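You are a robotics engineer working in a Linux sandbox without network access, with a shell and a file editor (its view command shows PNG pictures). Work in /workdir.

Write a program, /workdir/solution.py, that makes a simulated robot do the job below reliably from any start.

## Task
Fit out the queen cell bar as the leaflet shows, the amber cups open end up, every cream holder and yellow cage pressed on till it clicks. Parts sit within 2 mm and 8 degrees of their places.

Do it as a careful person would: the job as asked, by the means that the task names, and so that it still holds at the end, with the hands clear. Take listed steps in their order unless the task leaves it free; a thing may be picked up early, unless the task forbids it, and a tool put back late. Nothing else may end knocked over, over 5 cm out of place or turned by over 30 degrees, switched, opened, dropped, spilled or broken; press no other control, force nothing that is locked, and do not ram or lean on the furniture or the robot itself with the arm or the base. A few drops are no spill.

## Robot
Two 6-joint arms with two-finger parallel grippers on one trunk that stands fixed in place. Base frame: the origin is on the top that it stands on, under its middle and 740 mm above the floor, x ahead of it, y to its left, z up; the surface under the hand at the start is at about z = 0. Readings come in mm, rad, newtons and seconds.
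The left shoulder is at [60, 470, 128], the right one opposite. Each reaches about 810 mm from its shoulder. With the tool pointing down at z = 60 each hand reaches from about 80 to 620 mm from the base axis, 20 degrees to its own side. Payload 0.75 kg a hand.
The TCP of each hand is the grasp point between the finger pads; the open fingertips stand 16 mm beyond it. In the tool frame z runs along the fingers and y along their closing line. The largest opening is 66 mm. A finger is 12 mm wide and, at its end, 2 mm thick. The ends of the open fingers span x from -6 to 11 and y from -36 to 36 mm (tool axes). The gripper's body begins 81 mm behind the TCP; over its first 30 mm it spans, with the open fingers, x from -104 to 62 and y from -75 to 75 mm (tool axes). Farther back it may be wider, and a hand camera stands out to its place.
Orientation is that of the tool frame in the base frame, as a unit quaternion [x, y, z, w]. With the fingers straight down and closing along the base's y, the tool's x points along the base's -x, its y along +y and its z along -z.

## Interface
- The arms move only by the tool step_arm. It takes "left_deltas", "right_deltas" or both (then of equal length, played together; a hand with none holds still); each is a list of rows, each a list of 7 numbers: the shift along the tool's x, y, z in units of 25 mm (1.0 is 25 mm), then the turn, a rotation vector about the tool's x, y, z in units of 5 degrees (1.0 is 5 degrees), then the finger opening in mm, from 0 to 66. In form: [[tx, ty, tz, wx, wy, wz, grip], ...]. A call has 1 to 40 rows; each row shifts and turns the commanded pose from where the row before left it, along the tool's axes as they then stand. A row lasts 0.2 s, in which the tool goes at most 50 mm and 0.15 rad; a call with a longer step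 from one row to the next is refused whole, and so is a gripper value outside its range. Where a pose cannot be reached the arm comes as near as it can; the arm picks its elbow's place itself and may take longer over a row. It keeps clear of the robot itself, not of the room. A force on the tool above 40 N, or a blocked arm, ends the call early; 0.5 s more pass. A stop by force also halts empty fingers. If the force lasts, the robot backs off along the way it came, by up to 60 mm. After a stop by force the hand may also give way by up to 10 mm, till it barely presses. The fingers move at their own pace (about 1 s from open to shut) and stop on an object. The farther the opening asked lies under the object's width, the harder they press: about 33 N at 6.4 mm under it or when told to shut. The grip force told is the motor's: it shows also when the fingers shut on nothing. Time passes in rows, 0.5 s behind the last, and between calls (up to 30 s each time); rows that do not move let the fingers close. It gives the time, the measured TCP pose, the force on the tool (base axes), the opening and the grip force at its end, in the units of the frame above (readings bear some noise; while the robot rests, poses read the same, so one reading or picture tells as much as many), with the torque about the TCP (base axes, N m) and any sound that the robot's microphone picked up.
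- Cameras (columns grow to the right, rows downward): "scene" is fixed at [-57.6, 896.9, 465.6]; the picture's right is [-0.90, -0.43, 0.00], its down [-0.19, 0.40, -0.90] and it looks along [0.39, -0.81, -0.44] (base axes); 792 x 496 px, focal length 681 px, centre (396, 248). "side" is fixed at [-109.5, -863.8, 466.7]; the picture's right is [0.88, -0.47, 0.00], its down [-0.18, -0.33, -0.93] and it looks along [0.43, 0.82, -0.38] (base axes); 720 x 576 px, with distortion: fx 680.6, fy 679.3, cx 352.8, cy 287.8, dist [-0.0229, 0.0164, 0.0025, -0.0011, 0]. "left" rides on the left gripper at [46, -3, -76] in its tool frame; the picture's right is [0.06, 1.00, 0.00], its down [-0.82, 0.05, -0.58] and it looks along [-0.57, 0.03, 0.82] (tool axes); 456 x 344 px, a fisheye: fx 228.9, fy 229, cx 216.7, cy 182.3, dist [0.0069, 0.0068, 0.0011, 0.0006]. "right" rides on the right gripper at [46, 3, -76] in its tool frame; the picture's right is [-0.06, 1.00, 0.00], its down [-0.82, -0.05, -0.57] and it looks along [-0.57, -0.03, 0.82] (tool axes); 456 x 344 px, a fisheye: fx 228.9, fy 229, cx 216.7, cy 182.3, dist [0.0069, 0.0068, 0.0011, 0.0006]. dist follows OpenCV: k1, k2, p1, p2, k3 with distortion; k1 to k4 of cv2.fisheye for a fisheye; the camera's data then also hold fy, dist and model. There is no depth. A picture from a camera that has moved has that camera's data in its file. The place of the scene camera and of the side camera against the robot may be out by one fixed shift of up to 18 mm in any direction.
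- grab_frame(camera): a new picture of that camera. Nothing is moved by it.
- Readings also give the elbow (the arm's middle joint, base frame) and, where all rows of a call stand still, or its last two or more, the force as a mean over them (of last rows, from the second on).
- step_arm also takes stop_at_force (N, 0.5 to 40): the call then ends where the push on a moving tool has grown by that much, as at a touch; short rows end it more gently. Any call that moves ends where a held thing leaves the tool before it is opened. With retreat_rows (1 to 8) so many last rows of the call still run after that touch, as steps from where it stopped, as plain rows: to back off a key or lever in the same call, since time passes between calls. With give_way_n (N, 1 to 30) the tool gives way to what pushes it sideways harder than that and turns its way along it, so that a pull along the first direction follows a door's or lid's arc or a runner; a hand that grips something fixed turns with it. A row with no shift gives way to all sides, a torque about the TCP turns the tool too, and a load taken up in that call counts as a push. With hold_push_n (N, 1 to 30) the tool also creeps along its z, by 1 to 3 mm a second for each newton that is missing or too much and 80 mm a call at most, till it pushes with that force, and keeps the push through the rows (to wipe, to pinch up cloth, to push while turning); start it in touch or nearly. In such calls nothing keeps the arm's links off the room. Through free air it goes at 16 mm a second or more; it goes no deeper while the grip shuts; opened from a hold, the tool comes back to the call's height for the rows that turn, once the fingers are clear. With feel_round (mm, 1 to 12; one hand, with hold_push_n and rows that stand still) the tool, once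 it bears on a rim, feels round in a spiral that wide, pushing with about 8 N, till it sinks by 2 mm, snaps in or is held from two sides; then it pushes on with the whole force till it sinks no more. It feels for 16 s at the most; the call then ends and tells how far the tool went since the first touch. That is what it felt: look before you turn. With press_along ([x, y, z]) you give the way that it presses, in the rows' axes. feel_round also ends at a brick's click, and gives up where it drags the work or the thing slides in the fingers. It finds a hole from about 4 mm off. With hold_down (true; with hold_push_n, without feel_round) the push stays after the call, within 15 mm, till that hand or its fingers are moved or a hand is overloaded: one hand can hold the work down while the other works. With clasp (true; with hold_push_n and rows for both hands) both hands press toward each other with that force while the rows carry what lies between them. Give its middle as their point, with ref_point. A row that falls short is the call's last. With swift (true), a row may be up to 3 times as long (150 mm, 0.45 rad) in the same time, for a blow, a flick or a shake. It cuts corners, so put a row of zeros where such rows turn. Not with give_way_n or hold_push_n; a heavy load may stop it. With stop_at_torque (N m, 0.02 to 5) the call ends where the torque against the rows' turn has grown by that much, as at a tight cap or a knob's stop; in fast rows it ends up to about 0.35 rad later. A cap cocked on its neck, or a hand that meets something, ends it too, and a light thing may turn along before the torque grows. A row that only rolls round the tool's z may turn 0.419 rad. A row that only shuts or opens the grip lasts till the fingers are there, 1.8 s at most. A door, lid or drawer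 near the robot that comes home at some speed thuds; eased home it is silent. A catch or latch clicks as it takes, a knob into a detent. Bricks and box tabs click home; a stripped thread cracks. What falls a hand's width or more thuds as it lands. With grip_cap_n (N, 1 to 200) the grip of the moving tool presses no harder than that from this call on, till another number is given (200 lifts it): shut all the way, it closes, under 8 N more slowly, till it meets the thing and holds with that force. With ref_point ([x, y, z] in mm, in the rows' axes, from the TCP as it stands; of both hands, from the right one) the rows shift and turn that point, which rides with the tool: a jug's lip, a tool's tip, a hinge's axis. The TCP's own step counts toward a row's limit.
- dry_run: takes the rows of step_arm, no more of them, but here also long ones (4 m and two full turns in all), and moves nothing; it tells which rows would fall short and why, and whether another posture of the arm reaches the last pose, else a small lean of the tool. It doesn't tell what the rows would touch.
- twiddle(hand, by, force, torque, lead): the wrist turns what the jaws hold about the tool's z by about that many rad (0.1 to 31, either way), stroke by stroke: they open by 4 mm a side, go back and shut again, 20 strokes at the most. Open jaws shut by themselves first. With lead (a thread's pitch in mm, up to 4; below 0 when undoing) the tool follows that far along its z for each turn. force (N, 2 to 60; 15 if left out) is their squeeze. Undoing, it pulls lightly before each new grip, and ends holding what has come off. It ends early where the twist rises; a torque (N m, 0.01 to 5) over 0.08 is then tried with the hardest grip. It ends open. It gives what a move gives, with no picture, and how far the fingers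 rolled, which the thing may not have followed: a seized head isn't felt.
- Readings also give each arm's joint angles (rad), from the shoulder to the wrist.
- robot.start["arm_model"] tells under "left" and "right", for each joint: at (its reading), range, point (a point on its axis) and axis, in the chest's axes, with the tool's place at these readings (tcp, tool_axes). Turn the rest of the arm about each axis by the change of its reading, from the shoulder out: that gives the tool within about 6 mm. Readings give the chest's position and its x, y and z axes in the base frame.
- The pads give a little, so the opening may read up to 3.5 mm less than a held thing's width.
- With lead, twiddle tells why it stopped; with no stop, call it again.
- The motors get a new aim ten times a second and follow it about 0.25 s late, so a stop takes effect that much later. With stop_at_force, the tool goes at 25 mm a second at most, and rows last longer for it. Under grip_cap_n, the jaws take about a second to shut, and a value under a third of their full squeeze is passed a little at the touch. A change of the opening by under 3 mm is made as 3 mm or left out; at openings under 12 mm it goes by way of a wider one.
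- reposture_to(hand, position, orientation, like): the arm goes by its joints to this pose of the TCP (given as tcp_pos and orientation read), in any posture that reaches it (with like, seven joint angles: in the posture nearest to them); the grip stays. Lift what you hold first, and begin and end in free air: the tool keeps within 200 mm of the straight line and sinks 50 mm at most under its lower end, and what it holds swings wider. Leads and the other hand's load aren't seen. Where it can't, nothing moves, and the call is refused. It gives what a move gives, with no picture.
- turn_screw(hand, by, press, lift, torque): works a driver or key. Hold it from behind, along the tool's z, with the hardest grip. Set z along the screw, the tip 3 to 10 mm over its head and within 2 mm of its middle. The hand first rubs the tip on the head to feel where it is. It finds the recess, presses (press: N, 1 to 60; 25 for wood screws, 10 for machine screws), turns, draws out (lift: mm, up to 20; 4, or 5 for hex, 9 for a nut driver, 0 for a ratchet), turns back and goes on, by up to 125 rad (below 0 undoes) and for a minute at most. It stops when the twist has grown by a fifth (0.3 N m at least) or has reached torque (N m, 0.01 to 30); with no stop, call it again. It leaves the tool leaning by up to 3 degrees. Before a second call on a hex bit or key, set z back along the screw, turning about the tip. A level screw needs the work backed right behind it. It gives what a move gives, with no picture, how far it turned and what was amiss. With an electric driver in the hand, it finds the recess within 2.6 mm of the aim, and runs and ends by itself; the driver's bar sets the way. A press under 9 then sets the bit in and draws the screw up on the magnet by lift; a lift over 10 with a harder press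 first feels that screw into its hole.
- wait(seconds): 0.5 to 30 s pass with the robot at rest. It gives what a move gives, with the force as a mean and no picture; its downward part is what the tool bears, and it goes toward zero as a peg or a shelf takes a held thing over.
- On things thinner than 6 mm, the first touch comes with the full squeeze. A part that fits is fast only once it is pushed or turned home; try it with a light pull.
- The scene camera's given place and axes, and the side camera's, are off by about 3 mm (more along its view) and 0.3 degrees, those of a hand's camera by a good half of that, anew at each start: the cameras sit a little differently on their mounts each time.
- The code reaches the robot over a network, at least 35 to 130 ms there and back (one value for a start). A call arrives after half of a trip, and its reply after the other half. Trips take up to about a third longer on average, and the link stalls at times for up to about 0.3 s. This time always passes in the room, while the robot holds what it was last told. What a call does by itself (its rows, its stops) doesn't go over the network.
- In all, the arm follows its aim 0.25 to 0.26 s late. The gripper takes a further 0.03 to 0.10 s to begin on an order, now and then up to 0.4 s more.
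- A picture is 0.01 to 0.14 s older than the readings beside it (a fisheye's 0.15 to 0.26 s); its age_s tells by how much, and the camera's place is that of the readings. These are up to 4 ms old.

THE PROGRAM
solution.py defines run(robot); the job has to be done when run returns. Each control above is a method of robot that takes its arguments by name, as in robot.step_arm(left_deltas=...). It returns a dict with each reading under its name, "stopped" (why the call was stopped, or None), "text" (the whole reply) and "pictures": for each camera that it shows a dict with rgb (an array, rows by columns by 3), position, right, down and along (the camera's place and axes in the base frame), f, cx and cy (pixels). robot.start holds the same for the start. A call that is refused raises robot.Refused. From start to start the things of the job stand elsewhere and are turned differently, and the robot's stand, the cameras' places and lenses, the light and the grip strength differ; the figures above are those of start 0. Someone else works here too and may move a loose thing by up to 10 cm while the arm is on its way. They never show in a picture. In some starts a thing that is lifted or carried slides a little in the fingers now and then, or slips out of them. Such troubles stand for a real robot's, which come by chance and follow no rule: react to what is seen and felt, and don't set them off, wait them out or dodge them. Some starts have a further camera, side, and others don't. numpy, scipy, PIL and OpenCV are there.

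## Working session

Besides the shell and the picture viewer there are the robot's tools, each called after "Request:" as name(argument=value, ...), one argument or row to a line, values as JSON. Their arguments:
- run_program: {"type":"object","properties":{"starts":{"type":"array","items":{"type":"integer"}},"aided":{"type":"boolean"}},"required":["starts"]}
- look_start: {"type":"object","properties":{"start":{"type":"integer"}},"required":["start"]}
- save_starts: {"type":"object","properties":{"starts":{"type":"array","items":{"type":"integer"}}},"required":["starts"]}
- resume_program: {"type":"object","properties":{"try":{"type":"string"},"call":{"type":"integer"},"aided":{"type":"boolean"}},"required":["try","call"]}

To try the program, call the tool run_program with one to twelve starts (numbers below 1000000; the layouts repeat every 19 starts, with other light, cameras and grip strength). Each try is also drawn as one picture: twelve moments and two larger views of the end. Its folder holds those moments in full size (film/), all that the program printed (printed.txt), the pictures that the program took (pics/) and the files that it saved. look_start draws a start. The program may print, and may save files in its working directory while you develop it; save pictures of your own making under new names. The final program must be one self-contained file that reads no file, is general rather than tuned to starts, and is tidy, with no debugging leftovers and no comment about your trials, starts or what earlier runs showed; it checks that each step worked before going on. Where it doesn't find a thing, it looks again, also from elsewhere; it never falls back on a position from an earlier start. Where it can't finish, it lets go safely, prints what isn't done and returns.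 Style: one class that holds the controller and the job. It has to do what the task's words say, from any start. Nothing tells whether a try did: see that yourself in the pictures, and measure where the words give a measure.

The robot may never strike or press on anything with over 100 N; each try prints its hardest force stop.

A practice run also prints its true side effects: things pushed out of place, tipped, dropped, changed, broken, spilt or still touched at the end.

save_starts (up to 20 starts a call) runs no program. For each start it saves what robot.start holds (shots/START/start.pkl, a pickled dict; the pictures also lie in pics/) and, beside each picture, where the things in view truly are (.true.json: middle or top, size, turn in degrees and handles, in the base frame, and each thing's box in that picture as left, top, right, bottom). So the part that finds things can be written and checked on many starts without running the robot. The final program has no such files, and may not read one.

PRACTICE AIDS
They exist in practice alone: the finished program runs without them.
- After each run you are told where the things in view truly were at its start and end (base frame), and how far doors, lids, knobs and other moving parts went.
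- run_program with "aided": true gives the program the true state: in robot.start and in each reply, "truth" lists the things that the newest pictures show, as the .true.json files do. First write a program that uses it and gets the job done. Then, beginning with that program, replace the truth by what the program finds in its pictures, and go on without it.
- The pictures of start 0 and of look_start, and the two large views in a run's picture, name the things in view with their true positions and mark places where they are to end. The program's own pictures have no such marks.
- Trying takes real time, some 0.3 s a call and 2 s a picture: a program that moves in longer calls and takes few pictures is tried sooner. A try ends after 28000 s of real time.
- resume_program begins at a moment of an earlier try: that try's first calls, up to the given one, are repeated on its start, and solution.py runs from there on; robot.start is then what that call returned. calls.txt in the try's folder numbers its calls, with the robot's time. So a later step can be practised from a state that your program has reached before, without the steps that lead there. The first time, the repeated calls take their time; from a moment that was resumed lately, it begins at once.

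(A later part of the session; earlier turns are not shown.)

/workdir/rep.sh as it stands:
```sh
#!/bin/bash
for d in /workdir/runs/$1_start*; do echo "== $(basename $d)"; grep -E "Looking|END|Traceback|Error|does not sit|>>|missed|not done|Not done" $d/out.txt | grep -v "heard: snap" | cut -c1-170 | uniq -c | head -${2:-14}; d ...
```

Request:
run_program(
  starts=[45,47,48,51,52,53,54,55,56,57,59,62],
  aided=true,
)

```text
start 45: the program ran to its end; ended at 1767 s after 1191 calls; force stops 0; side effects: none; picture: runs/035_start45/film.png
truly, at the start (base frame, mm): amber cell cup middle [240.0, 206.0, 12.0], turned -121.0 degrees; amber cell cup middle [226.0, 178.0, 12.0], turned 162.0 degrees; amber cell cup middle [188.0, 121.0, 12.0], turned -121.0 degrees; amber cell cup middle [434.0, -2.0, 7.0], turned 149.0 degrees; cream cup holder middle [153.0, 309.0, 8.0], turned 30.0 degrees; yellow roller cage middle [298.0, -524.0, 12.0], turned 7.0 degrees; cream cup holder middle [265.0, 132.0, 13.0], turned -121.0 degrees; yellow roller cage middle [231.0, -229.0, 12.0], turned 107.0 degrees; cream cup holder middle [239.0, 89.0, 13.0], turned -121.0 degrees; yellow roller cage middle [368.0, -374.0, 11.0], turned -1.0 degrees; cream cup holder middle [464.0, -224.0, 8.0], turned -148.0 degrees; yellow roller cage middle [462.0, -393.0, 12.0], turned 175.0 degrees; green parts board middle [227.0, 126.0, 3.0], turned -121.0 degrees; peg board middle [315.0, -367.0, 11.0], turned -83.0 degrees; leaflet middle [645.0, -152.0, 133.0], turned -85.0 degrees
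truly, at the end (base frame, mm): amber cell cup middle [300.0, -125.0, 51.0], turned 74.0 degrees; amber cell cup middle [300.0, -75.0, 51.0], turned 24.0 degrees; amber cell cup middle [300.0, -175.0, 51.0], turned 160.0 degrees; amber cell cup middle [300.0, -25.0, 51.0], turned 145.0 degrees; cream cup holder middle [300.0, -25.0, 42.0], turned -11.0 degrees; yellow roller cage middle [300.0, -25.0, 79.0], turned 161.0 degrees; cream cup holder middle [300.0, -175.0, 42.0], turned -122.0 degrees; yellow roller cage middle [300.0, -75.0, 79.0], turned -37.0 degrees; cream cup holder middle [300.0, -75.0, 42.0], turned -162.0 degrees; yellow roller cage middle [300.0, -125.0, 79.0], turned -128.0 degrees; cream cup holder middle [300.0, -125.0, 42.0], turned -88.0 degrees; yellow roller cage middle [300.0, -175.0, 79.0], turned -135.0 degrees; peg board middle [315.0, -367.0, 11.0], turned -83.0 degrees; green parts board middle [227.0, 126.0, 3.0], turned -121.0 degrees

start 47: the program ran to its end; ended at 1876 s after 1170 calls; force stops 0; side effects: none; picture: runs/035_start47/film.png
truly, at the start (base frame, mm): amber cell cup middle [184.0, 322.0, 12.0], turned 28.0 degrees; amber cell cup middle [170.0, 275.0, 12.0], turned -90.0 degrees; amber cell cup middle [170.0, 225.0, 12.0], turned -90.0 degrees; amber cell cup middle [122.0, 195.0, 6.0], turned 91.0 degrees; cream cup holder middle [312.0, 380.0, 8.0], turned 160.0 degrees; yellow roller cage middle [255.0, -93.0, 12.0], turned 30.0 degrees; cream cup holder middle [204.0, 265.0, 13.0], turned 3.0 degrees; yellow roller cage middle [322.0, -503.0, 12.0], turned 102.0 degrees; cream cup holder middle [312.0, 218.0, 8.0], turned -58.0 degrees; yellow roller cage middle [221.0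, -351.0, 12.0], turned 155.0 degrees; cream cup holder middle [223.0, 80.0, 8.0], turned 49.0 degrees; yellow roller cage middle [246.0, -296.0, 12.0], turned -133.0 degrees; leaflet middle [488.0, 38.0, 133.0], turned -97.0 degrees; green parts board middle [200.0, 250.0, 3.0], turned -90.0 degrees; peg board middle [314.0, -323.0, 11.0], turned -87.0 degrees
truly, at the end (base frame, mm): amber cell cup middle [150.0, -25.0, 52.0], turned 69.0 degrees; amber cell cup middle [150.0, -125.0, 52.0], turned 48.0 degrees; amber cell cup middle [150.0, -75.0, 51.0], turned 13.0 degrees; amber cell cup middle [150.0, 25.0, 51.0], turned 165.0 degrees; cream cup holder middle [150.0, -125.0, 42.0], turned 160.0 degrees; yellow roller cage middle [150.0, 25.0, 79.0], turned 85.0 degrees; cream cup holder middle [150.0, 25.0, 42.0], turned 6.0 degrees; yellow roller cage middle [150.0, -25.0, 79.0], turned 136.0 degrees; cream cup holder middle [150.0, -75.0, 42.0], turned -158.0 degrees; yellow roller cage middle [150.0, -75.0, 79.0], turned 158.0 degrees; cream cup holder middle [150.0, -25.0, 42.0], turned 47.0 degrees; yellow roller cage middle [150.0, -125.0, 79.0], turned -53.0 degrees; peg board middle [314.0, -323.0, 11.0], turned -87.0 degrees; green parts board middle [200.0, 250.0, 3.0], turned -90.0 degrees

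start 48: the program ran to its end; ended at 1756 s after 1185 calls; force stops 0; side effects: none; picture: runs/035_start48/film.png
truly, at the start (base frame, mm): amber cell cup middle [270.0, 405.0, 12.0], turned -83.0 degrees; amber cell cup middle [275.0, 355.0, 12.0], turned -83.0 degrees; amber cell cup middle [281.0, 305.0, 12.0], turned -83.0 degrees; amber cell cup middle [287.0, 256.0, 12.0], turned -83.0 degrees; cream cup holder middle [241.0, 439.0, 11.0], turned -165.0 degrees; yellow roller cage middle [167.0, -158.0, 12.0], turned 163.0 degrees; cream cup holder middle [153.0, 284.0, 8.0], turned 114.0 degrees; yellow roller cage middle [353.0, -334.0, 12.0], turned 160.0 degrees; cream cup holder middle [341.0, 312.0, 13.0], turned -83.0 degrees; yellow roller cage middle [319.0, -420.0, 12.0], turned 55.0 degrees; cream cup holder middle [59.0, 83.0, 8.0], turned -132.0 degrees; yellow roller cage middle [323.0, -239.0, 12.0], turned 116.0 degrees; green parts board middle [308.0, 333.0, 3.0], turned -83.0 degrees; leaflet middle [539.0, 64.0, 133.0], turned -77.0 degrees; peg board middle [243.0, -314.0, 11.0], turned -89.0 degrees
truly, at the end (base frame, mm): amber cell cup middle [200.0, -75.0, 51.0], turned 94.0 degrees; amber cell cup middle [200.0, 25.0, 51.0], turned 136.0 degrees; amber cell cup middle [200.0, 75.0, 52.0], turned -42.0 degrees; amber cell cup middle [200.0, -25.0, 52.0], turned -71.0 degrees; cream cup holder middle [200.0, -25.0, 42.0], turned 98.0 degrees; yellow roller cage middle [200.0, 75.0, 79.0], turned 10.0 degrees; cream cup holder middle [200.0, 25.0, 42.0], turned 75.0 degrees; yellow roller cage middle [200.0, -75.0, 79.0], turned 166.0 degrees; cream cup holder middle [200.0, 75.0, 42.0], turned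 174.0 degrees; yellow roller cage middle [200.0, -25.0, 79.0], turned -108.0 degrees; cream cup holder middle [200.0, -75.0, 42.0], turned 129.0 degrees; yellow roller cage middle [200.0, 25.0, 79.0], turned -180.0 degrees; peg board middle [243.0, -314.0, 11.0], turned -89.0 degrees; green parts board middle [308.0, 333.0, 3.0], turned -83.0 degrees

start 51: the program ran to its end; ended at 1769 s after 1112 calls; force stops 0; side effects: none; picture: runs/035_start51/film.png
truly, at the start (base frame, mm): amber cell cup middle [281.0, 286.0, 12.0], turned -20.0 degrees; amber cell cup middle [296.0, 207.0, 12.0], turned -99.0 degrees; amber cell cup middle [456.0, 97.0, 7.0], turned -25.0 degrees; amber cell cup middle [383.0, 48.0, 7.0], turned -96.0 degrees; cream cup holder middle [157.0, 350.0, 8.0], turned 99.0 degrees; yellow roller cage middle [277.0, -465.0, 12.0], turned -50.0 degrees; cream cup holder middle [355.0, 197.0, 13.0], turned -99.0 degrees; yellow roller cage middle [413.0, -68.0, 12.0], turned 102.0 degrees; cream cup holder middle [454.0, 24.0, 8.0], turned 40.0 degrees; yellow roller cage middle [437.0, -335.0, 12.0], turned 176.0 degrees; cream cup holder middle [369.0, -179.0, 8.0], turned -152.0 degrees; yellow roller cage middle [371.0, -243.0, 12.0], turned -32.0 degrees; green parts board middle [322.0, 177.0, 3.0], turned -99.0 degrees; leaflet middle [631.0, -145.0, 133.0], turned -87.0 degrees; peg board middle [360.0, -400.0, 11.0], turned -90.0 degrees
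truly, at the end (base frame, mm): amber cell cup middle [300.0, -125.0, 51.0], turned 160.0 degrees; amber cell cup middle [300.0, -175.0, 51.0], turned -19.0 degrees; amber cell cup middle [300.0, -75.0, 51.0], turned -107.0 degrees; amber cell cup middle [300.0, -25.0, 51.0], turned 69.0 degrees; cream cup holder middle [300.0, -25.0, 42.0], turned -43.0 degrees; yellow roller cage middle [300.0, -75.0, 79.0], turned -20.0 degrees; cream cup holder middle [300.0, -125.0, 42.0], turned 139.0 degrees; yellow roller cage middle [300.0, -25.0, 79.0], turned 119.0 degrees; cream cup holder middle [300.0, -175.0, 42.0], turned -155.0 degrees; yellow roller cage middle [300.0, -175.0, 79.0], turned 165.0 degrees; cream cup holder middle [300.0, -75.0, 42.0], turned -52.0 degrees; yellow roller cage middle [300.0, -125.0, 79.0], turned -32.0 degrees; peg board middle [360.0, -400.0, 11.0], turned -90.0 degrees; green parts board middle [322.0, 177.0, 3.0], turned -99.0 degrees

start 52: the program ran to its end; ended at 2124 s after 1282 calls; force stops 0; side effects: none; picture: runs/035_start52/film.png
truly, at the start (base frame, mm): amber cell cup middle [265.0, 242.0, 12.0], turned 12.0 degrees; amber cell cup middle [299.0, 198.0, 12.0], turned -179.0 degrees; amber cell cup middle [271.0, 121.0, 12.0], turned -89.0 degrees; amber cell cup middle [168.0, -15.0, 7.0], turned -26.0 degrees; cream cup holder middle [199.0, 157.0, 8.0], turned 12.0 degrees; yellow roller cage middle [222.0, -542.0, 18.0], turned 139.0 degrees; cream cup holder middle [456.0, 128.0, 8.0], turned -172.0 degrees; yellow roller cage middle [235.0, -456.0, 18.0], turned -145.0 degrees; cream cup holder middle [331.0, 122.0, 13.0], turned -89.0 degrees; yellow roller cage middle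 [189.0, -373.0, 12.0], turned -97.0 degrees; cream cup holder middle [329.0, -1.0, 8.0], turned -149.0 degrees; yellow roller cage middle [400.0, -446.0, 12.0], turned -17.0 degrees; leaflet middle [548.0, -203.0, 133.0], turned -106.0 degrees; green parts board middle [301.0, 147.0, 3.0], turned -89.0 degrees; peg board middle [282.0, -490.0, 11.0], turned -102.0 degrees
truly, at the end (base frame, mm): amber cell cup middle [250.0, -75.0, 51.0], turned -128.0 degrees; amber cell cup middle [250.0, -125.0, 52.0], turned 28.0 degrees; amber cell cup middle [250.0, -175.0, 51.0], turned -147.0 degrees; amber cell cup middle [250.0, -225.0, 51.0], turned -70.0 degrees; cream cup holder middle [250.0, -125.0, 42.0], turned -88.0 degrees; yellow roller cage middle [250.0, -75.0, 79.0], turned 7.0 degrees; cream cup holder middle [250.0, -175.0, 42.0], turned 69.0 degrees; yellow roller cage middle [250.0, -175.0, 79.0], turned 78.0 degrees; cream cup holder middle [250.0, -75.0, 42.0], turned 30.0 degrees; yellow roller cage middle [250.0, -125.0, 79.0], turned -169.0 degrees; cream cup holder middle [250.0, -225.0, 42.0], turned -71.0 degrees; yellow roller cage middle [250.0, -225.0, 79.0], turned 37.0 degrees; peg board middle [282.0, -490.0, 11.0], turned -102.0 degrees; green parts board middle [301.0, 147.0, 3.0], turned -89.0 degrees; leaflet middle [548.0, -203.0, 133.0], turned -106.0 degrees

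start 53: the program ran to its end; ended at 1833 s after 1148 calls; force stops 0; side effects: none; picture: runs/035_start53/film.png
truly, at the start (base frame, mm): amber cell cup middle [197.0, 193.0, 7.0], turned 179.0 degrees; amber cell cup middle [250.0, 209.0, 6.0], turned -98.0 degrees; amber cell cup middle [294.0, 183.0, 12.0], turned -95.0 degrees; amber cell cup middle [441.0, 41.0, 7.0], turned 147.0 degrees; cream cup holder middle [227.0, 330.0, 8.0], turned -68.0 degrees; yellow roller cage middle [316.0, -89.0, 12.0], turned -112.0 degrees; cream cup holder middle [134.0, 198.0, 8.0], turned -137.0 degrees; yellow roller cage middle [246.0, -439.0, 12.0], turned 106.0 degrees; cream cup holder middle [354.0, 178.0, 13.0], turned -95.0 degrees; yellow roller cage middle [393.0, -226.0, 12.0], turned 139.0 degrees; cream cup holder middle [382.0, 11.0, 8.0], turned -77.0 degrees; yellow roller cage middle [280.0, -329.0, 12.0], turned -131.0 degrees; green parts board middle [326.0, 205.0, 3.0], turned -95.0 degrees; leaflet middle [582.0, -10.0, 133.0], turned -89.0 degrees; peg board middle [359.0, -401.0, 11.0], turned -84.0 degrees
truly, at the end (base frame, mm): amber cell cup middle [250.0, -175.0, 51.0], turned 117.0 degrees; amber cell cup middle [250.0, -75.0, 51.0], turned 126.0 degrees; amber cell cup middle [250.0, -125.0, 51.0], turned 99.0 degrees; amber cell cup middle [250.0, -25.0, 52.0], turned -73.0 degrees; cream cup holder middle [250.0, -75.0, 42.0], turned -87.0 degrees; yellow roller cage middle [250.0, -175.0, 79.0], turned -173.0 degrees; cream cup holder middle [250.0, -125.0, 42.0], turned 124.0 degrees; yellow roller cage middle [250.0, -25.0, 79.0], turned -179.0 degrees; cream cup holder middle [250.0, -25.0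, 42.0], turned -155.0 degrees; yellow roller cage middle [250.0, -125.0, 79.0], turned 159.0 degrees; cream cup holder middle [250.0, -175.0, 42.0], turned 22.0 degrees; yellow roller cage middle [250.0, -75.0, 79.0], turned 39.0 degrees; peg board middle [359.0, -401.0, 11.0], turned -84.0 degrees; green parts board middle [326.0, 205.0, 3.0], turned -95.0 degrees

start 54: the program ran to its end; ended at 1981 s after 1239 calls; force stops 0; side effects: none; picture: runs/035_start54/film.png
truly, at the start (base frame, mm): amber cell cup middle [266.0, 296.0, 6.0], turned -99.0 degrees; amber cell cup middle [308.0, 261.0, 12.0], turned -96.0 degrees; amber cell cup middle [304.0, 198.0, 12.0], turned 31.0 degrees; amber cell cup middle [303.0, 127.0, 12.0], turned 0.0 degrees; cream cup holder middle [141.0, 227.0, 8.0], turned 38.0 degrees; yellow roller cage middle [300.0, -243.0, 11.0], turned -11.0 degrees; cream cup holder middle [351.0, 251.0, 13.0], turned 48.0 degrees; yellow roller cage middle [290.0, -605.0, 12.0], turned 82.0 degrees; cream cup holder middle [362.0, 205.0, 13.0], turned -96.0 degrees; yellow roller cage middle [388.0, -246.0, 12.0], turned -44.0 degrees; cream cup holder middle [329.0, 26.0, 8.0], turned 120.0 degrees; yellow roller cage middle [357.0, -178.0, 12.0], turned -76.0 degrees; green parts board middle [335.0, 233.0, 3.0], turned -96.0 degrees; leaflet middle [574.0, -104.0, 133.0], turned -94.0 degrees; peg board middle [225.0, -435.0, 11.0], turned -57.0 degrees
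truly, at the end (base frame, mm): amber cell cup middle [250.0, -25.0, 52.0], turned -133.0 degrees; amber cell cup middle [250.0, -175.0, 51.0], turned -74.0 degrees; amber cell cup middle [250.0, -125.0, 52.0], turned -167.0 degrees; amber cell cup middle [250.0, -75.0, 51.0], turned 16.0 degrees; cream cup holder middle [250.0, -125.0, 42.0], turned -43.0 degrees; yellow roller cage middle [250.0, -125.0, 79.0], turned 17.0 degrees; cream cup holder middle [250.0, -25.0, 42.0], turned -34.0 degrees; yellow roller cage middle [250.0, -175.0, 79.0], turned 92.0 degrees; cream cup holder middle [250.0, -75.0, 42.0], turned 164.0 degrees; yellow roller cage middle [250.0, -25.0, 79.0], turned 150.0 degrees; cream cup holder middle [250.0, -175.0, 42.0], turned -163.0 degrees; yellow roller cage middle [250.0, -75.0, 79.0], turned 148.0 degrees; peg board middle [225.0, -435.0, 11.0], turned -57.0 degrees; green parts board middle [335.0, 233.0, 3.0], turned -96.0 degrees

start 55: the program ran to its end; ended at 1831 s after 1114 calls; force stops 0; side effects: none; picture: runs/035_start55/film.png
truly, at the start (base frame, mm): amber cell cup middle [184.0, 281.0, 12.0], turned -32.0 degrees; amber cell cup middle [151.0, 225.0, 12.0], turned -110.0 degrees; amber cell cup middle [131.0, 155.0, 12.0], turned 114.0 degrees; amber cell cup middle [118.0, 131.0, 12.0], turned -110.0 degrees; cream cup holder middle [253.0, 410.0, 8.0], turned -158.0 degrees; yellow roller cage middle [132.0, -300.0, 12.0], turned 85.0 degrees; cream cup holder middle [208.0, 205.0, 13.0], turned -110.0 degrees; yellow roller cage middle [370.0, -413.0, 12.0], turned -73.0 degrees; cream cup holder middle [191.0, 158.0, 13.0], turned -110.0 degrees; yellow roller cage middle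 [202.0, -326.0, 12.0], turned -104.0 degrees; cream cup holder middle [285.0, -132.0, 8.0], turned 174.0 degrees; yellow roller cage middle [262.0, -237.0, 12.0], turned -89.0 degrees; leaflet middle [548.0, -164.0, 133.0], turned -85.0 degrees; green parts board middle [171.0, 192.0, 3.0], turned -110.0 degrees; peg board middle [260.0, -400.0, 11.0], turned -90.0 degrees
truly, at the end (base frame, mm): amber cell cup middle [200.0, -75.0, 52.0], turned -150.0 degrees; amber cell cup middle [200.0, -25.0, 51.0], turned -32.0 degrees; amber cell cup middle [200.0, -125.0, 51.0], turned 54.0 degrees; amber cell cup middle [200.0, -175.0, 51.0], turned 133.0 degrees; cream cup holder middle [200.0, -75.0, 42.0], turned 142.0 degrees; yellow roller cage middle [200.0, -75.0, 79.0], turned 105.0 degrees; cream cup holder middle [200.0, -25.0, 42.0], turned 169.0 degrees; yellow roller cage middle [200.0, -25.0, 79.0], turned 19.0 degrees; cream cup holder middle [200.0, -125.0, 42.0], turned -70.0 degrees; yellow roller cage middle [200.0, -175.0, 79.0], turned 18.0 degrees; cream cup holder middle [200.0, -175.0, 42.0], turned -141.0 degrees; yellow roller cage middle [200.0, -125.0, 79.0], turned -15.0 degrees; peg board middle [260.0, -400.0, 11.0], turned -90.0 degrees; green parts board middle [171.0, 192.0, 3.0], turned -110.0 degrees; leaflet middle [548.0, -164.0, 133.0], turned -85.0 degrees

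start 56: the program ran to its end; ended at 1854 s after 1196 calls; force stops 0; side effects: none; picture: runs/035_start56/film.png
truly, at the start (base frame, mm): amber cell cup middle [210.0, 442.0, 7.0], turned -77.0 degrees; amber cell cup middle [167.0, 271.0, 12.0], turned -102.0 degrees; amber cell cup middle [179.0, 197.0, 12.0], turned 127.0 degrees; amber cell cup middle [318.0, 16.0, 7.0], turned -25.0 degrees; cream cup holder middle [330.0, 308.0, 8.0], turned 87.0 degrees; yellow roller cage middle [449.0, -396.0, 12.0], turned -2.0 degrees; cream cup holder middle [213.0, 315.0, 13.0], turned -63.0 degrees; yellow roller cage middle [443.0, -304.0, 12.0], turned 82.0 degrees; cream cup holder middle [193.0, 156.0, 11.0], turned -17.0 degrees; yellow roller cage middle [282.0, -517.0, 12.0], turned 107.0 degrees; cream cup holder middle [402.0, 92.0, 8.0], turned -46.0 degrees; yellow roller cage middle [209.0, -235.0, 12.0], turned 103.0 degrees; green parts board middle [198.0, 279.0, 3.0], turned -63.0 degrees; leaflet middle [585.0, -20.0, 133.0], turned -95.0 degrees; peg board middle [361.0, -328.0, 11.0], turned -126.0 degrees
truly, at the end (base frame, mm): amber cell cup middle [250.0, 25.0, 51.0], turned -57.0 degrees; amber cell cup middle [250.0, -125.0, 51.0], turned 81.0 degrees; amber cell cup middle [250.0, -75.0, 51.0], turned 8.0 degrees; amber cell cup middle [250.0, -25.0, 52.0], turned 16.0 degrees; cream cup holder middle [250.0, -25.0, 42.0], turned -35.0 degrees; yellow roller cage middle [250.0, -25.0, 79.0], turned -75.0 degrees; cream cup holder middle [250.0, 25.0, 42.0], turned -123.0 degrees; yellow roller cage middle [250.0, -75.0, 79.0], turned -13.0 degrees; cream cup holder middle [250.0, -75.0, 42.0], turned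 -77.0 degrees; yellow roller cage middle [250.0, 25.0, 79.0], turned 0.0 degrees; cream cup holder middle [250.0, -125.0, 42.0], turned -46.0 degrees; yellow roller cage middle [250.0, -125.0, 79.0], turned 123.0 degrees; peg board middle [361.0, -328.0, 11.0], turned -126.0 degrees; green parts board middle [198.0, 279.0, 3.0], turned -63.0 degrees

start 57: the program ran to its end; ended at 1921 s after 1291 calls; force stops 0; side effects: none; picture: runs/035_start57/film.png
truly, at the start (base frame, mm): amber cell cup middle [529.0, 314.0, 7.0], turned -157.0 degrees; amber cell cup middle [280.0, 326.0, 12.0], turned -144.0 degrees; amber cell cup middle [267.0, 255.0, 12.0], turned -161.0 degrees; amber cell cup middle [241.0, 212.0, 12.0], turned -100.0 degrees; cream cup holder middle [359.0, 495.0, 8.0], turned -147.0 degrees; yellow roller cage middle [276.0, -359.0, 12.0], turned 105.0 degrees; cream cup holder middle [276.0, 463.0, 8.0], turned -74.0 degrees; yellow roller cage middle [422.0, -8.0, 12.0], turned -56.0 degrees; cream cup holder middle [325.0, 227.0, 13.0], turned 38.0 degrees; yellow roller cage middle [443.0, -408.0, 12.0], turned 53.0 degrees; cream cup holder middle [414.0, -68.0, 8.0], turned 120.0 degrees; yellow roller cage middle [374.0, -464.0, 12.0], turned -100.0 degrees; green parts board middle [283.0, 281.0, 3.0], turned -100.0 degrees; peg board middle [360.0, -300.0, 11.0], turned -90.0 degrees; leaflet middle [642.0, 43.0, 133.0], turned -99.0 degrees
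truly, at the end (base frame, mm): amber cell cup middle [300.0, 75.0, 51.0], turned 80.0 degrees; amber cell cup middle [300.0, 25.0, 51.0], turned -108.0 degrees; amber cell cup middle [300.0, -25.0, 51.0], turned 64.0 degrees; amber cell cup middle [300.0, -75.0, 51.0], turned -69.0 degrees; cream cup holder middle [300.0, 25.0, 42.0], turned 112.0 degrees; yellow roller cage middle [300.0, -25.0, 79.0], turned -138.0 degrees; cream cup holder middle [300.0, 75.0, 42.0], turned -126.0 degrees; yellow roller cage middle [300.0, 75.0, 79.0], turned 164.0 degrees; cream cup holder middle [300.0, -25.0, 42.0], turned -20.0 degrees; yellow roller cage middle [300.0, -75.0, 79.0], turned -165.0 degrees; cream cup holder middle [300.0, -75.0, 42.0], turned -165.0 degrees; yellow roller cage middle [300.0, 25.0, 79.0], turned -43.0 degrees; green parts board middle [283.0, 281.0, 3.0], turned -100.0 degrees; peg board middle [360.0, -300.0, 11.0], turned -90.0 degrees

start 59: the program ran to its end; ended at 1963 s after 1287 calls; force stops 0; side effects: none; picture: runs/035_start59/film.png
truly, at the start (base frame, mm): amber cell cup middle [243.0, 248.0, 12.0], turned -147.0 degrees; amber cell cup middle [220.0, 175.0, 12.0], turned -90.0 degrees; amber cell cup middle [220.0, 125.0, 12.0], turned -90.0 degrees; amber cell cup middle [344.0, -74.0, 7.0], turned -117.0 degrees; cream cup holder middle [115.0, 237.0, 8.0], turned 7.0 degrees; yellow roller cage middle [316.0, -432.0, 12.0], turned 61.0 degrees; cream cup holder middle [280.0, 175.0, 13.0], turned -90.0 degrees; yellow roller cage middle [289.0, -378.0, 12.0], turned -34.0 degrees; cream cup holder middle [265.0, 99.0, 13.0], turned -80.0 degrees; yellow roller cage middle [302.0, -262.0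, 12.0], turned 103.0 degrees; cream cup holder middle [324.0, -26.0, 8.0], turned -86.0 degrees; yellow roller cage middle [299.0, -600.0, 12.0], turned 117.0 degrees; green parts board middle [250.0, 150.0, 3.0], turned -90.0 degrees; leaflet middle [482.0, -38.0, 133.0], turned -86.0 degrees; peg board middle [195.0, -442.0, 11.0], turned -78.0 degrees
truly, at the end (base frame, mm): amber cell cup middle [200.0, -125.0, 51.0], turned -132.0 degrees; amber cell cup middle [200.0, -175.0, 51.0], turned 1.0 degrees; amber cell cup middle [200.0, -225.0, 51.0], turned -103.0 degrees; amber cell cup middle [200.0, -75.0, 51.0], turned -17.0 degrees; cream cup holder middle [200.0, -175.0, 42.0], turned 68.0 degrees; yellow roller cage middle [200.0, -225.0, 79.0], turned 167.0 degrees; cream cup holder middle [200.0, -125.0, 42.0], turned 150.0 degrees; yellow roller cage middle [200.0, -175.0, 79.0], turned 45.0 degrees; cream cup holder middle [200.0, -75.0, 42.0], turned -101.0 degrees; yellow roller cage middle [200.0, -125.0, 79.0], turned 163.0 degrees; cream cup holder middle [200.0, -225.0, 42.0], turned -8.0 degrees; yellow roller cage middle [200.0, -75.0, 79.0], turned -162.0 degrees; peg board middle [195.0, -442.0, 11.0], turned -78.0 degrees; green parts board middle [250.0, 150.0, 3.0], turned -90.0 degrees

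start 62: the program ran to its end; ended at 1995 s after 1199 calls; force stops 0; side effects: none; picture: runs/035_start62/film.png
truly, at the start (base frame, mm): amber cell cup middle [313.0, 287.0, 12.0], turned -93.0 degrees; amber cell cup middle [310.0, 238.0, 12.0], turned -93.0 degrees; amber cell cup middle [307.0, 188.0, 12.0], turned -93.0 degrees; amber cell cup middle [331.0, 94.0, 8.0], turned 81.0 degrees; cream cup holder middle [97.0, 209.0, 8.0], turned 116.0 degrees; yellow roller cage middle [388.0, -223.0, 12.0], turned 85.0 degrees; cream cup holder middle [205.0, 140.0, 8.0], turned 48.0 degrees; yellow roller cage middle [338.0, -109.0, 12.0], turned 109.0 degrees; cream cup holder middle [367.0, 184.0, 13.0], turned -93.0 degrees; yellow roller cage middle [374.0, -536.0, 12.0], turned -87.0 degrees; cream cup holder middle [366.0, -26.0, 8.0], turned 83.0 degrees; yellow roller cage middle [375.0, -317.0, 12.0], turned 108.0 degrees; green parts board middle [339.0, 211.0, 3.0], turned -93.0 degrees; leaflet middle [559.0, -32.0, 133.0], turned -99.0 degrees; peg board middle [310.0, -400.0, 11.0], turned -90.0 degrees
truly, at the end (base frame, mm): amber cell cup middle [250.0, -75.0, 52.0], turned 107.0 degrees; amber cell cup middle [250.0, -125.0, 51.0], turned 40.0 degrees; amber cell cup middle [250.0, -175.0, 51.0], turned -34.0 degrees; amber cell cup middle [250.0, -25.0, 51.0], turned 10.0 degrees; cream cup holder middle [250.0, -125.0, 42.0], turned 54.0 degrees; yellow roller cage middle [250.0, -25.0, 79.0], turned 72.0 degrees; cream cup holder middle [250.0, -75.0, 42.0], turned 144.0 degrees; yellow roller cage middle [250.0, -175.0, 79.0], turned -162.0 degrees; cream cup holder middle [250.0, -25.0, 42.0],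 turned -172.0 degrees; yellow roller cage middle [251.0, -75.0, 79.0], turned 165.0 degrees; cream cup holder middle [250.0, -175.0, 42.0], turned 166.0 degrees; yellow roller cage middle [250.0, -125.0, 79.0], turned -162.0 degrees; peg board middle [310.0, -400.0, 11.0], turned -90.0 degrees; green parts board middle [339.0, 211.0, 3.0], turned -93.0 degrees
```

```bash
cd /workdir && cp -r src src_bak6 && ls && ./rep.sh 035 16 | cut -c1-200 | head -150
```

```text
D1.pkl
D2.pkl
D3.pkl
S.pkl
built.py
cal0.pkl
cal1.py
cal2.py
cal3.py
cal4.py
clean.py
dev.py
devlib.py
ds.py
dv.py
e1.py
e10.py
e100.py
e11.py
e12.py
e13.py
e14.py
e15.py
e16.py
e17.py
e18.py
e2.py
e3.py
e5.py
e6.py
e7.py
e8.py
e9.py
ed.py
exp1.py
exp2.py
fg.py
fg2.py
final.py
fits_cage.pkl
fits_cup.pkl
fits_holder.pkl
fr.py
fr2.py
jig0.py
jig1.py
jig2.py
kin.py
lib0.py
lib1.py
mk.py
mont.py
o.sh
o1.txt
out.txt
p1.py
p2.py
pics
probe1.py
pv.py
rep.sh
runs
shots
simarm.py
slim.py
solution.py
src
src_bak1
src_bak2
src_bak3
src_bak4
src_bak5
src_bak6
st1.py
start0
sv.py
t1.py
t10.py
t11.py
t12.py
t13.py
t14.py
t15.py
t16.py
t17.py
t18.py
t19.py
t2.py
t20.py
t21.py
t22.py
t23.py
t24.py
t25.py
t26.py
t27.py
t28.py
t29.py
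t3.py
t30.py
t31.py
t32.py
t33.py
t34.py
t35.py
t36.py
t37.py
t38.py
t39.py
t4.py
t40.py
t41.py
t5.py
t50.py
t51.py
t52.py
t53.py
t54.py
t55.py
t56.py
t57.py
t58.py
t59.py
t6.py
t7.py
t8.py
t9.py
top.py
truth.pkl
v
v_stand.png
wr.py
x0.py
x1.py
x2.py
== 035_start45
      1 A cup does not sit right; it is taken up again.
      1 END calls 1191 views 215 t 1767 real 1379 cpu 186 [3, 3, 3, 3] maxbias [12. 23. 30. 12. 19. 23.] rss 317
== 035_start47
      1 END calls 1170 views 213 t 1876 real 1451 cpu 208 [3, 3, 3, 3] maxbias [14. 18. 21. 12. 14. 13.] rss 314
== 035_start48
      1 Looking again: no cup is where one seemed to be.
      1 END calls 1185 views 217 t 1756 real 1374 cpu 183 [3, 3, 3, 3] maxbias [ 8. 16. 21. 11. 13. 18.] rss 314
== 035_start51
      1 END calls 1112 views 212 t 1769 real 1389 cpu 202 [3, 3, 3, 3] maxbias [17. 23. 30. 13. 18. 21.] rss 311
== 035_start52
      1 END calls 1282 views 226 t 2124 real 1574 cpu 216 [3, 3, 3, 3] maxbias [11. 18. 30. 11. 17. 19.] rss 314
== 035_start53
      1 END calls 1148 views 209 t 1833 real 1455 cpu 203 [3, 3, 3, 3] maxbias [14. 27. 30. 15. 15. 20.] rss 290
== 035_start54
      1       >> 1 head pan, tilt: [-0.417, 1.044]
      1       >> 2 head pan, tilt: [-0.417, 1.044]
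      1       >> 3 head pan, tilt: [-0.417, 1.044]
      1       >> 5 head pan, tilt: [-0.417, 1.044]
      1       >> 6 head pan, tilt: [-0.417, 1.044]
      1       >> 7 head pan, tilt: [-0.417, 1.044]
      1       >> 8 head pan, tilt: [-0.417, 1.044]
      1       >> 10 head pan, tilt: [-0.417, 1.044]
      1       >> 11 head pan, tilt: [-0.417, 1.044]
      1       >> 12 head pan, tilt: [-0.417, 1.044]
      1       >> 13 head pan, tilt: [-0.417, 1.044]
      1       >> 15 head pan, tilt: [-0.417, 1.044]
      1       >> 16 head pan, tilt: [-0.417, 1.044]
      1       >> 18 head pan, tilt: [-0.417, 1.044]
      1       >> 19 head pan, tilt: [-0.417, 1.044]
      1       >> 21 head pan, tilt: [-0.417, 1.044]
== 035_start55
      1 END calls 1114 views 205 t 1830 real 1398 cpu 173 [3, 3, 3, 3] maxbias [15. 21. 30. 10. 19. 13.] rss 316
== 035_start56
      1 END calls 1196 views 205 t 1854 real 1402 cpu 176 [3, 3, 3, 3] maxbias [14. 17. 27. 12. 18. 18.] rss 316
== 035_start57
      3 A cup does not sit right; it is taken up again.
      1 END calls 1291 views 235 t 1921 real 1508 cpu 214 [3, 3, 3, 3] maxbias [24. 12. 26. 25. 20. 27.] rss 303
== 035_start59
      1       >> 681 stopped in row 14 (right hand): the held thing left the tool; the commanded pose is now the measured one
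      1 Looking again: stopped in row 14 (right hand): the held thing left the tool; the commanded pose is now the measured one.
      1 A cup does not sit right; it is taken up again.
      1 END calls 1287 views 231 t 1963 real 1547 cpu 225 [3, 3, 3, 3] maxbias [24. 14. 20. 14. 15. 23.] rss 325
== 035_start62
      1 Looking again: the cup is no longer there.
      1 END calls 1199 views 227 t 1994 real 1539 cpu 205 [3, 3, 3, 3] maxbias [11. 11. 22. 13. 13. 18.] rss 321
```

```bash
cd /workdir && cat final.py && python3 final.py && wc clean.py
```

```text
import ast, re, collections
from devlib import source
s=''.join(l for l in source().splitlines(True) if 'self.note(' not in l)
open('/workdir/clean.py','w').write(s)
t=ast.parse(s)
words=collections.Counter(re.findall(r'[A-Za-z_]\w*',re.sub(r'""".*?"""','',re.sub(r'#.*','',s),flags=re.S)))
for n in ast.walk(t):
    if isinstance(n,(ast.FunctionDef,ast.ClassDef)) and words[n.name]<2 and n.name not in('run','__init__'): print('unused def',n.name)
    if isinstance(n,(ast.Import,ast.ImportFrom)):
        for a in n.names:
            if words[a.asname or a.name]<2: print('unused import',a.name)
    if isinstance(n,ast.keyword) and n.arg and words[n.arg]<2: print('kw once',n.arg)
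    if isinstance(n,ast.Attribute) and isinstance(n.ctx,ast.Store) and words[n.attr]<2: print('attr once',n.attr)
    if isinstance(n,ast.FunctionDef):
        st={x.id for x in ast.walk(n) if isinstance(x,ast.Name) and isinstance(x.ctx,ast.Store)}|{a.arg for a in n.args.args}
        ld={x.id for x in ast.walk(n) if isinstance(x,ast.Name) and isinstance(x.ctx,ast.Load)}
        for u in st-ld-{'_'}: print('unused local',n.name,u)
for n in t.body:
    if isinstance(n,ast.Assign):
        for x in ast.walk(n.targets[0]):
            if isinstance(x,ast.Name) and words[x.id]<2: print('unused const',x.id)
loads={x.attr for x in ast.walk(t) if isinstance(x,ast.Attribute) and isinstance(x.ctx,ast.Load)}
for n in ast.walk(t):
    if isinstance(n,ast.Call) and (getattr(n.func,'id','')=='Record' or getattr(n.func,'attr','')=='update'):
        for k in n.keywords:
            if k.arg and k.arg not in loads: print('field never read',k.arg)
    if isinstance(n,ast.Attribute) and isinstance(n.ctx,ast.Store) and n.attr not in loads: print('attr never read',n.attr)
import builtins
top={x.id for n in t.body for x in ast.walk(n) if isinstance(n,ast.Assign) and isinstance(x,ast.Name) and isinstance(x.ctx,ast.Store)}|{n.name for n in t.body if isinstance(n,(ast.FunctionDef,ast.ClassDef))}|{a.asname or a.name for n in t.body if isinstance(n,(ast.Import,ast.ImportFrom)) for a in n.names}|set(dir(builtins))
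def funcs(b):
    for n in b:
        if isinstance(n,ast.FunctionDef): yield n
        elif isinstance(n,ast.ClassDef): yield from funcs(n.body)
meth={n.name for n in funcs(t.body)}|{x.attr for x in ast.walk(t) if isinstance(x,ast.Attribute) and isinstance(x.ctx,ast.Store)}
for n in funcs(t.body):
    st={x.id for x in ast.walk(n) if isinstance(x,ast.Name) and isinstance(x.ctx,ast.Store)}|{a.arg for x in ast.walk(n) if isinstance(x,ast.arguments) for a in x.args+[y for y in (x.vararg,x.kwarg) if y]}|{x.name for x in ast.walk(n) if isinstance(x,(ast.FunctionDef,ast.ExceptHandler))}
    for x in ast.walk(n):
        if isinstance(x,ast.Name) and isinstance(x.ctx,ast.Load) and x.id not in st|top: print('undefined',n.name,x.id)
        if isinstance(x,ast.Attribute) and getattr(x.value,'id','')=='self' and x.attr not in meth: print('no such attr',x.attr)
print(len(s.splitlines()),'lines, longest',max(map(len,s.splitlines())))
kw once endpoint
kw once orientation
kw once like
kw once grip_cap_n
kw once borderType
kw once rcond
1826 lines, longest 120
  1826  12183 100180 clean.py
```

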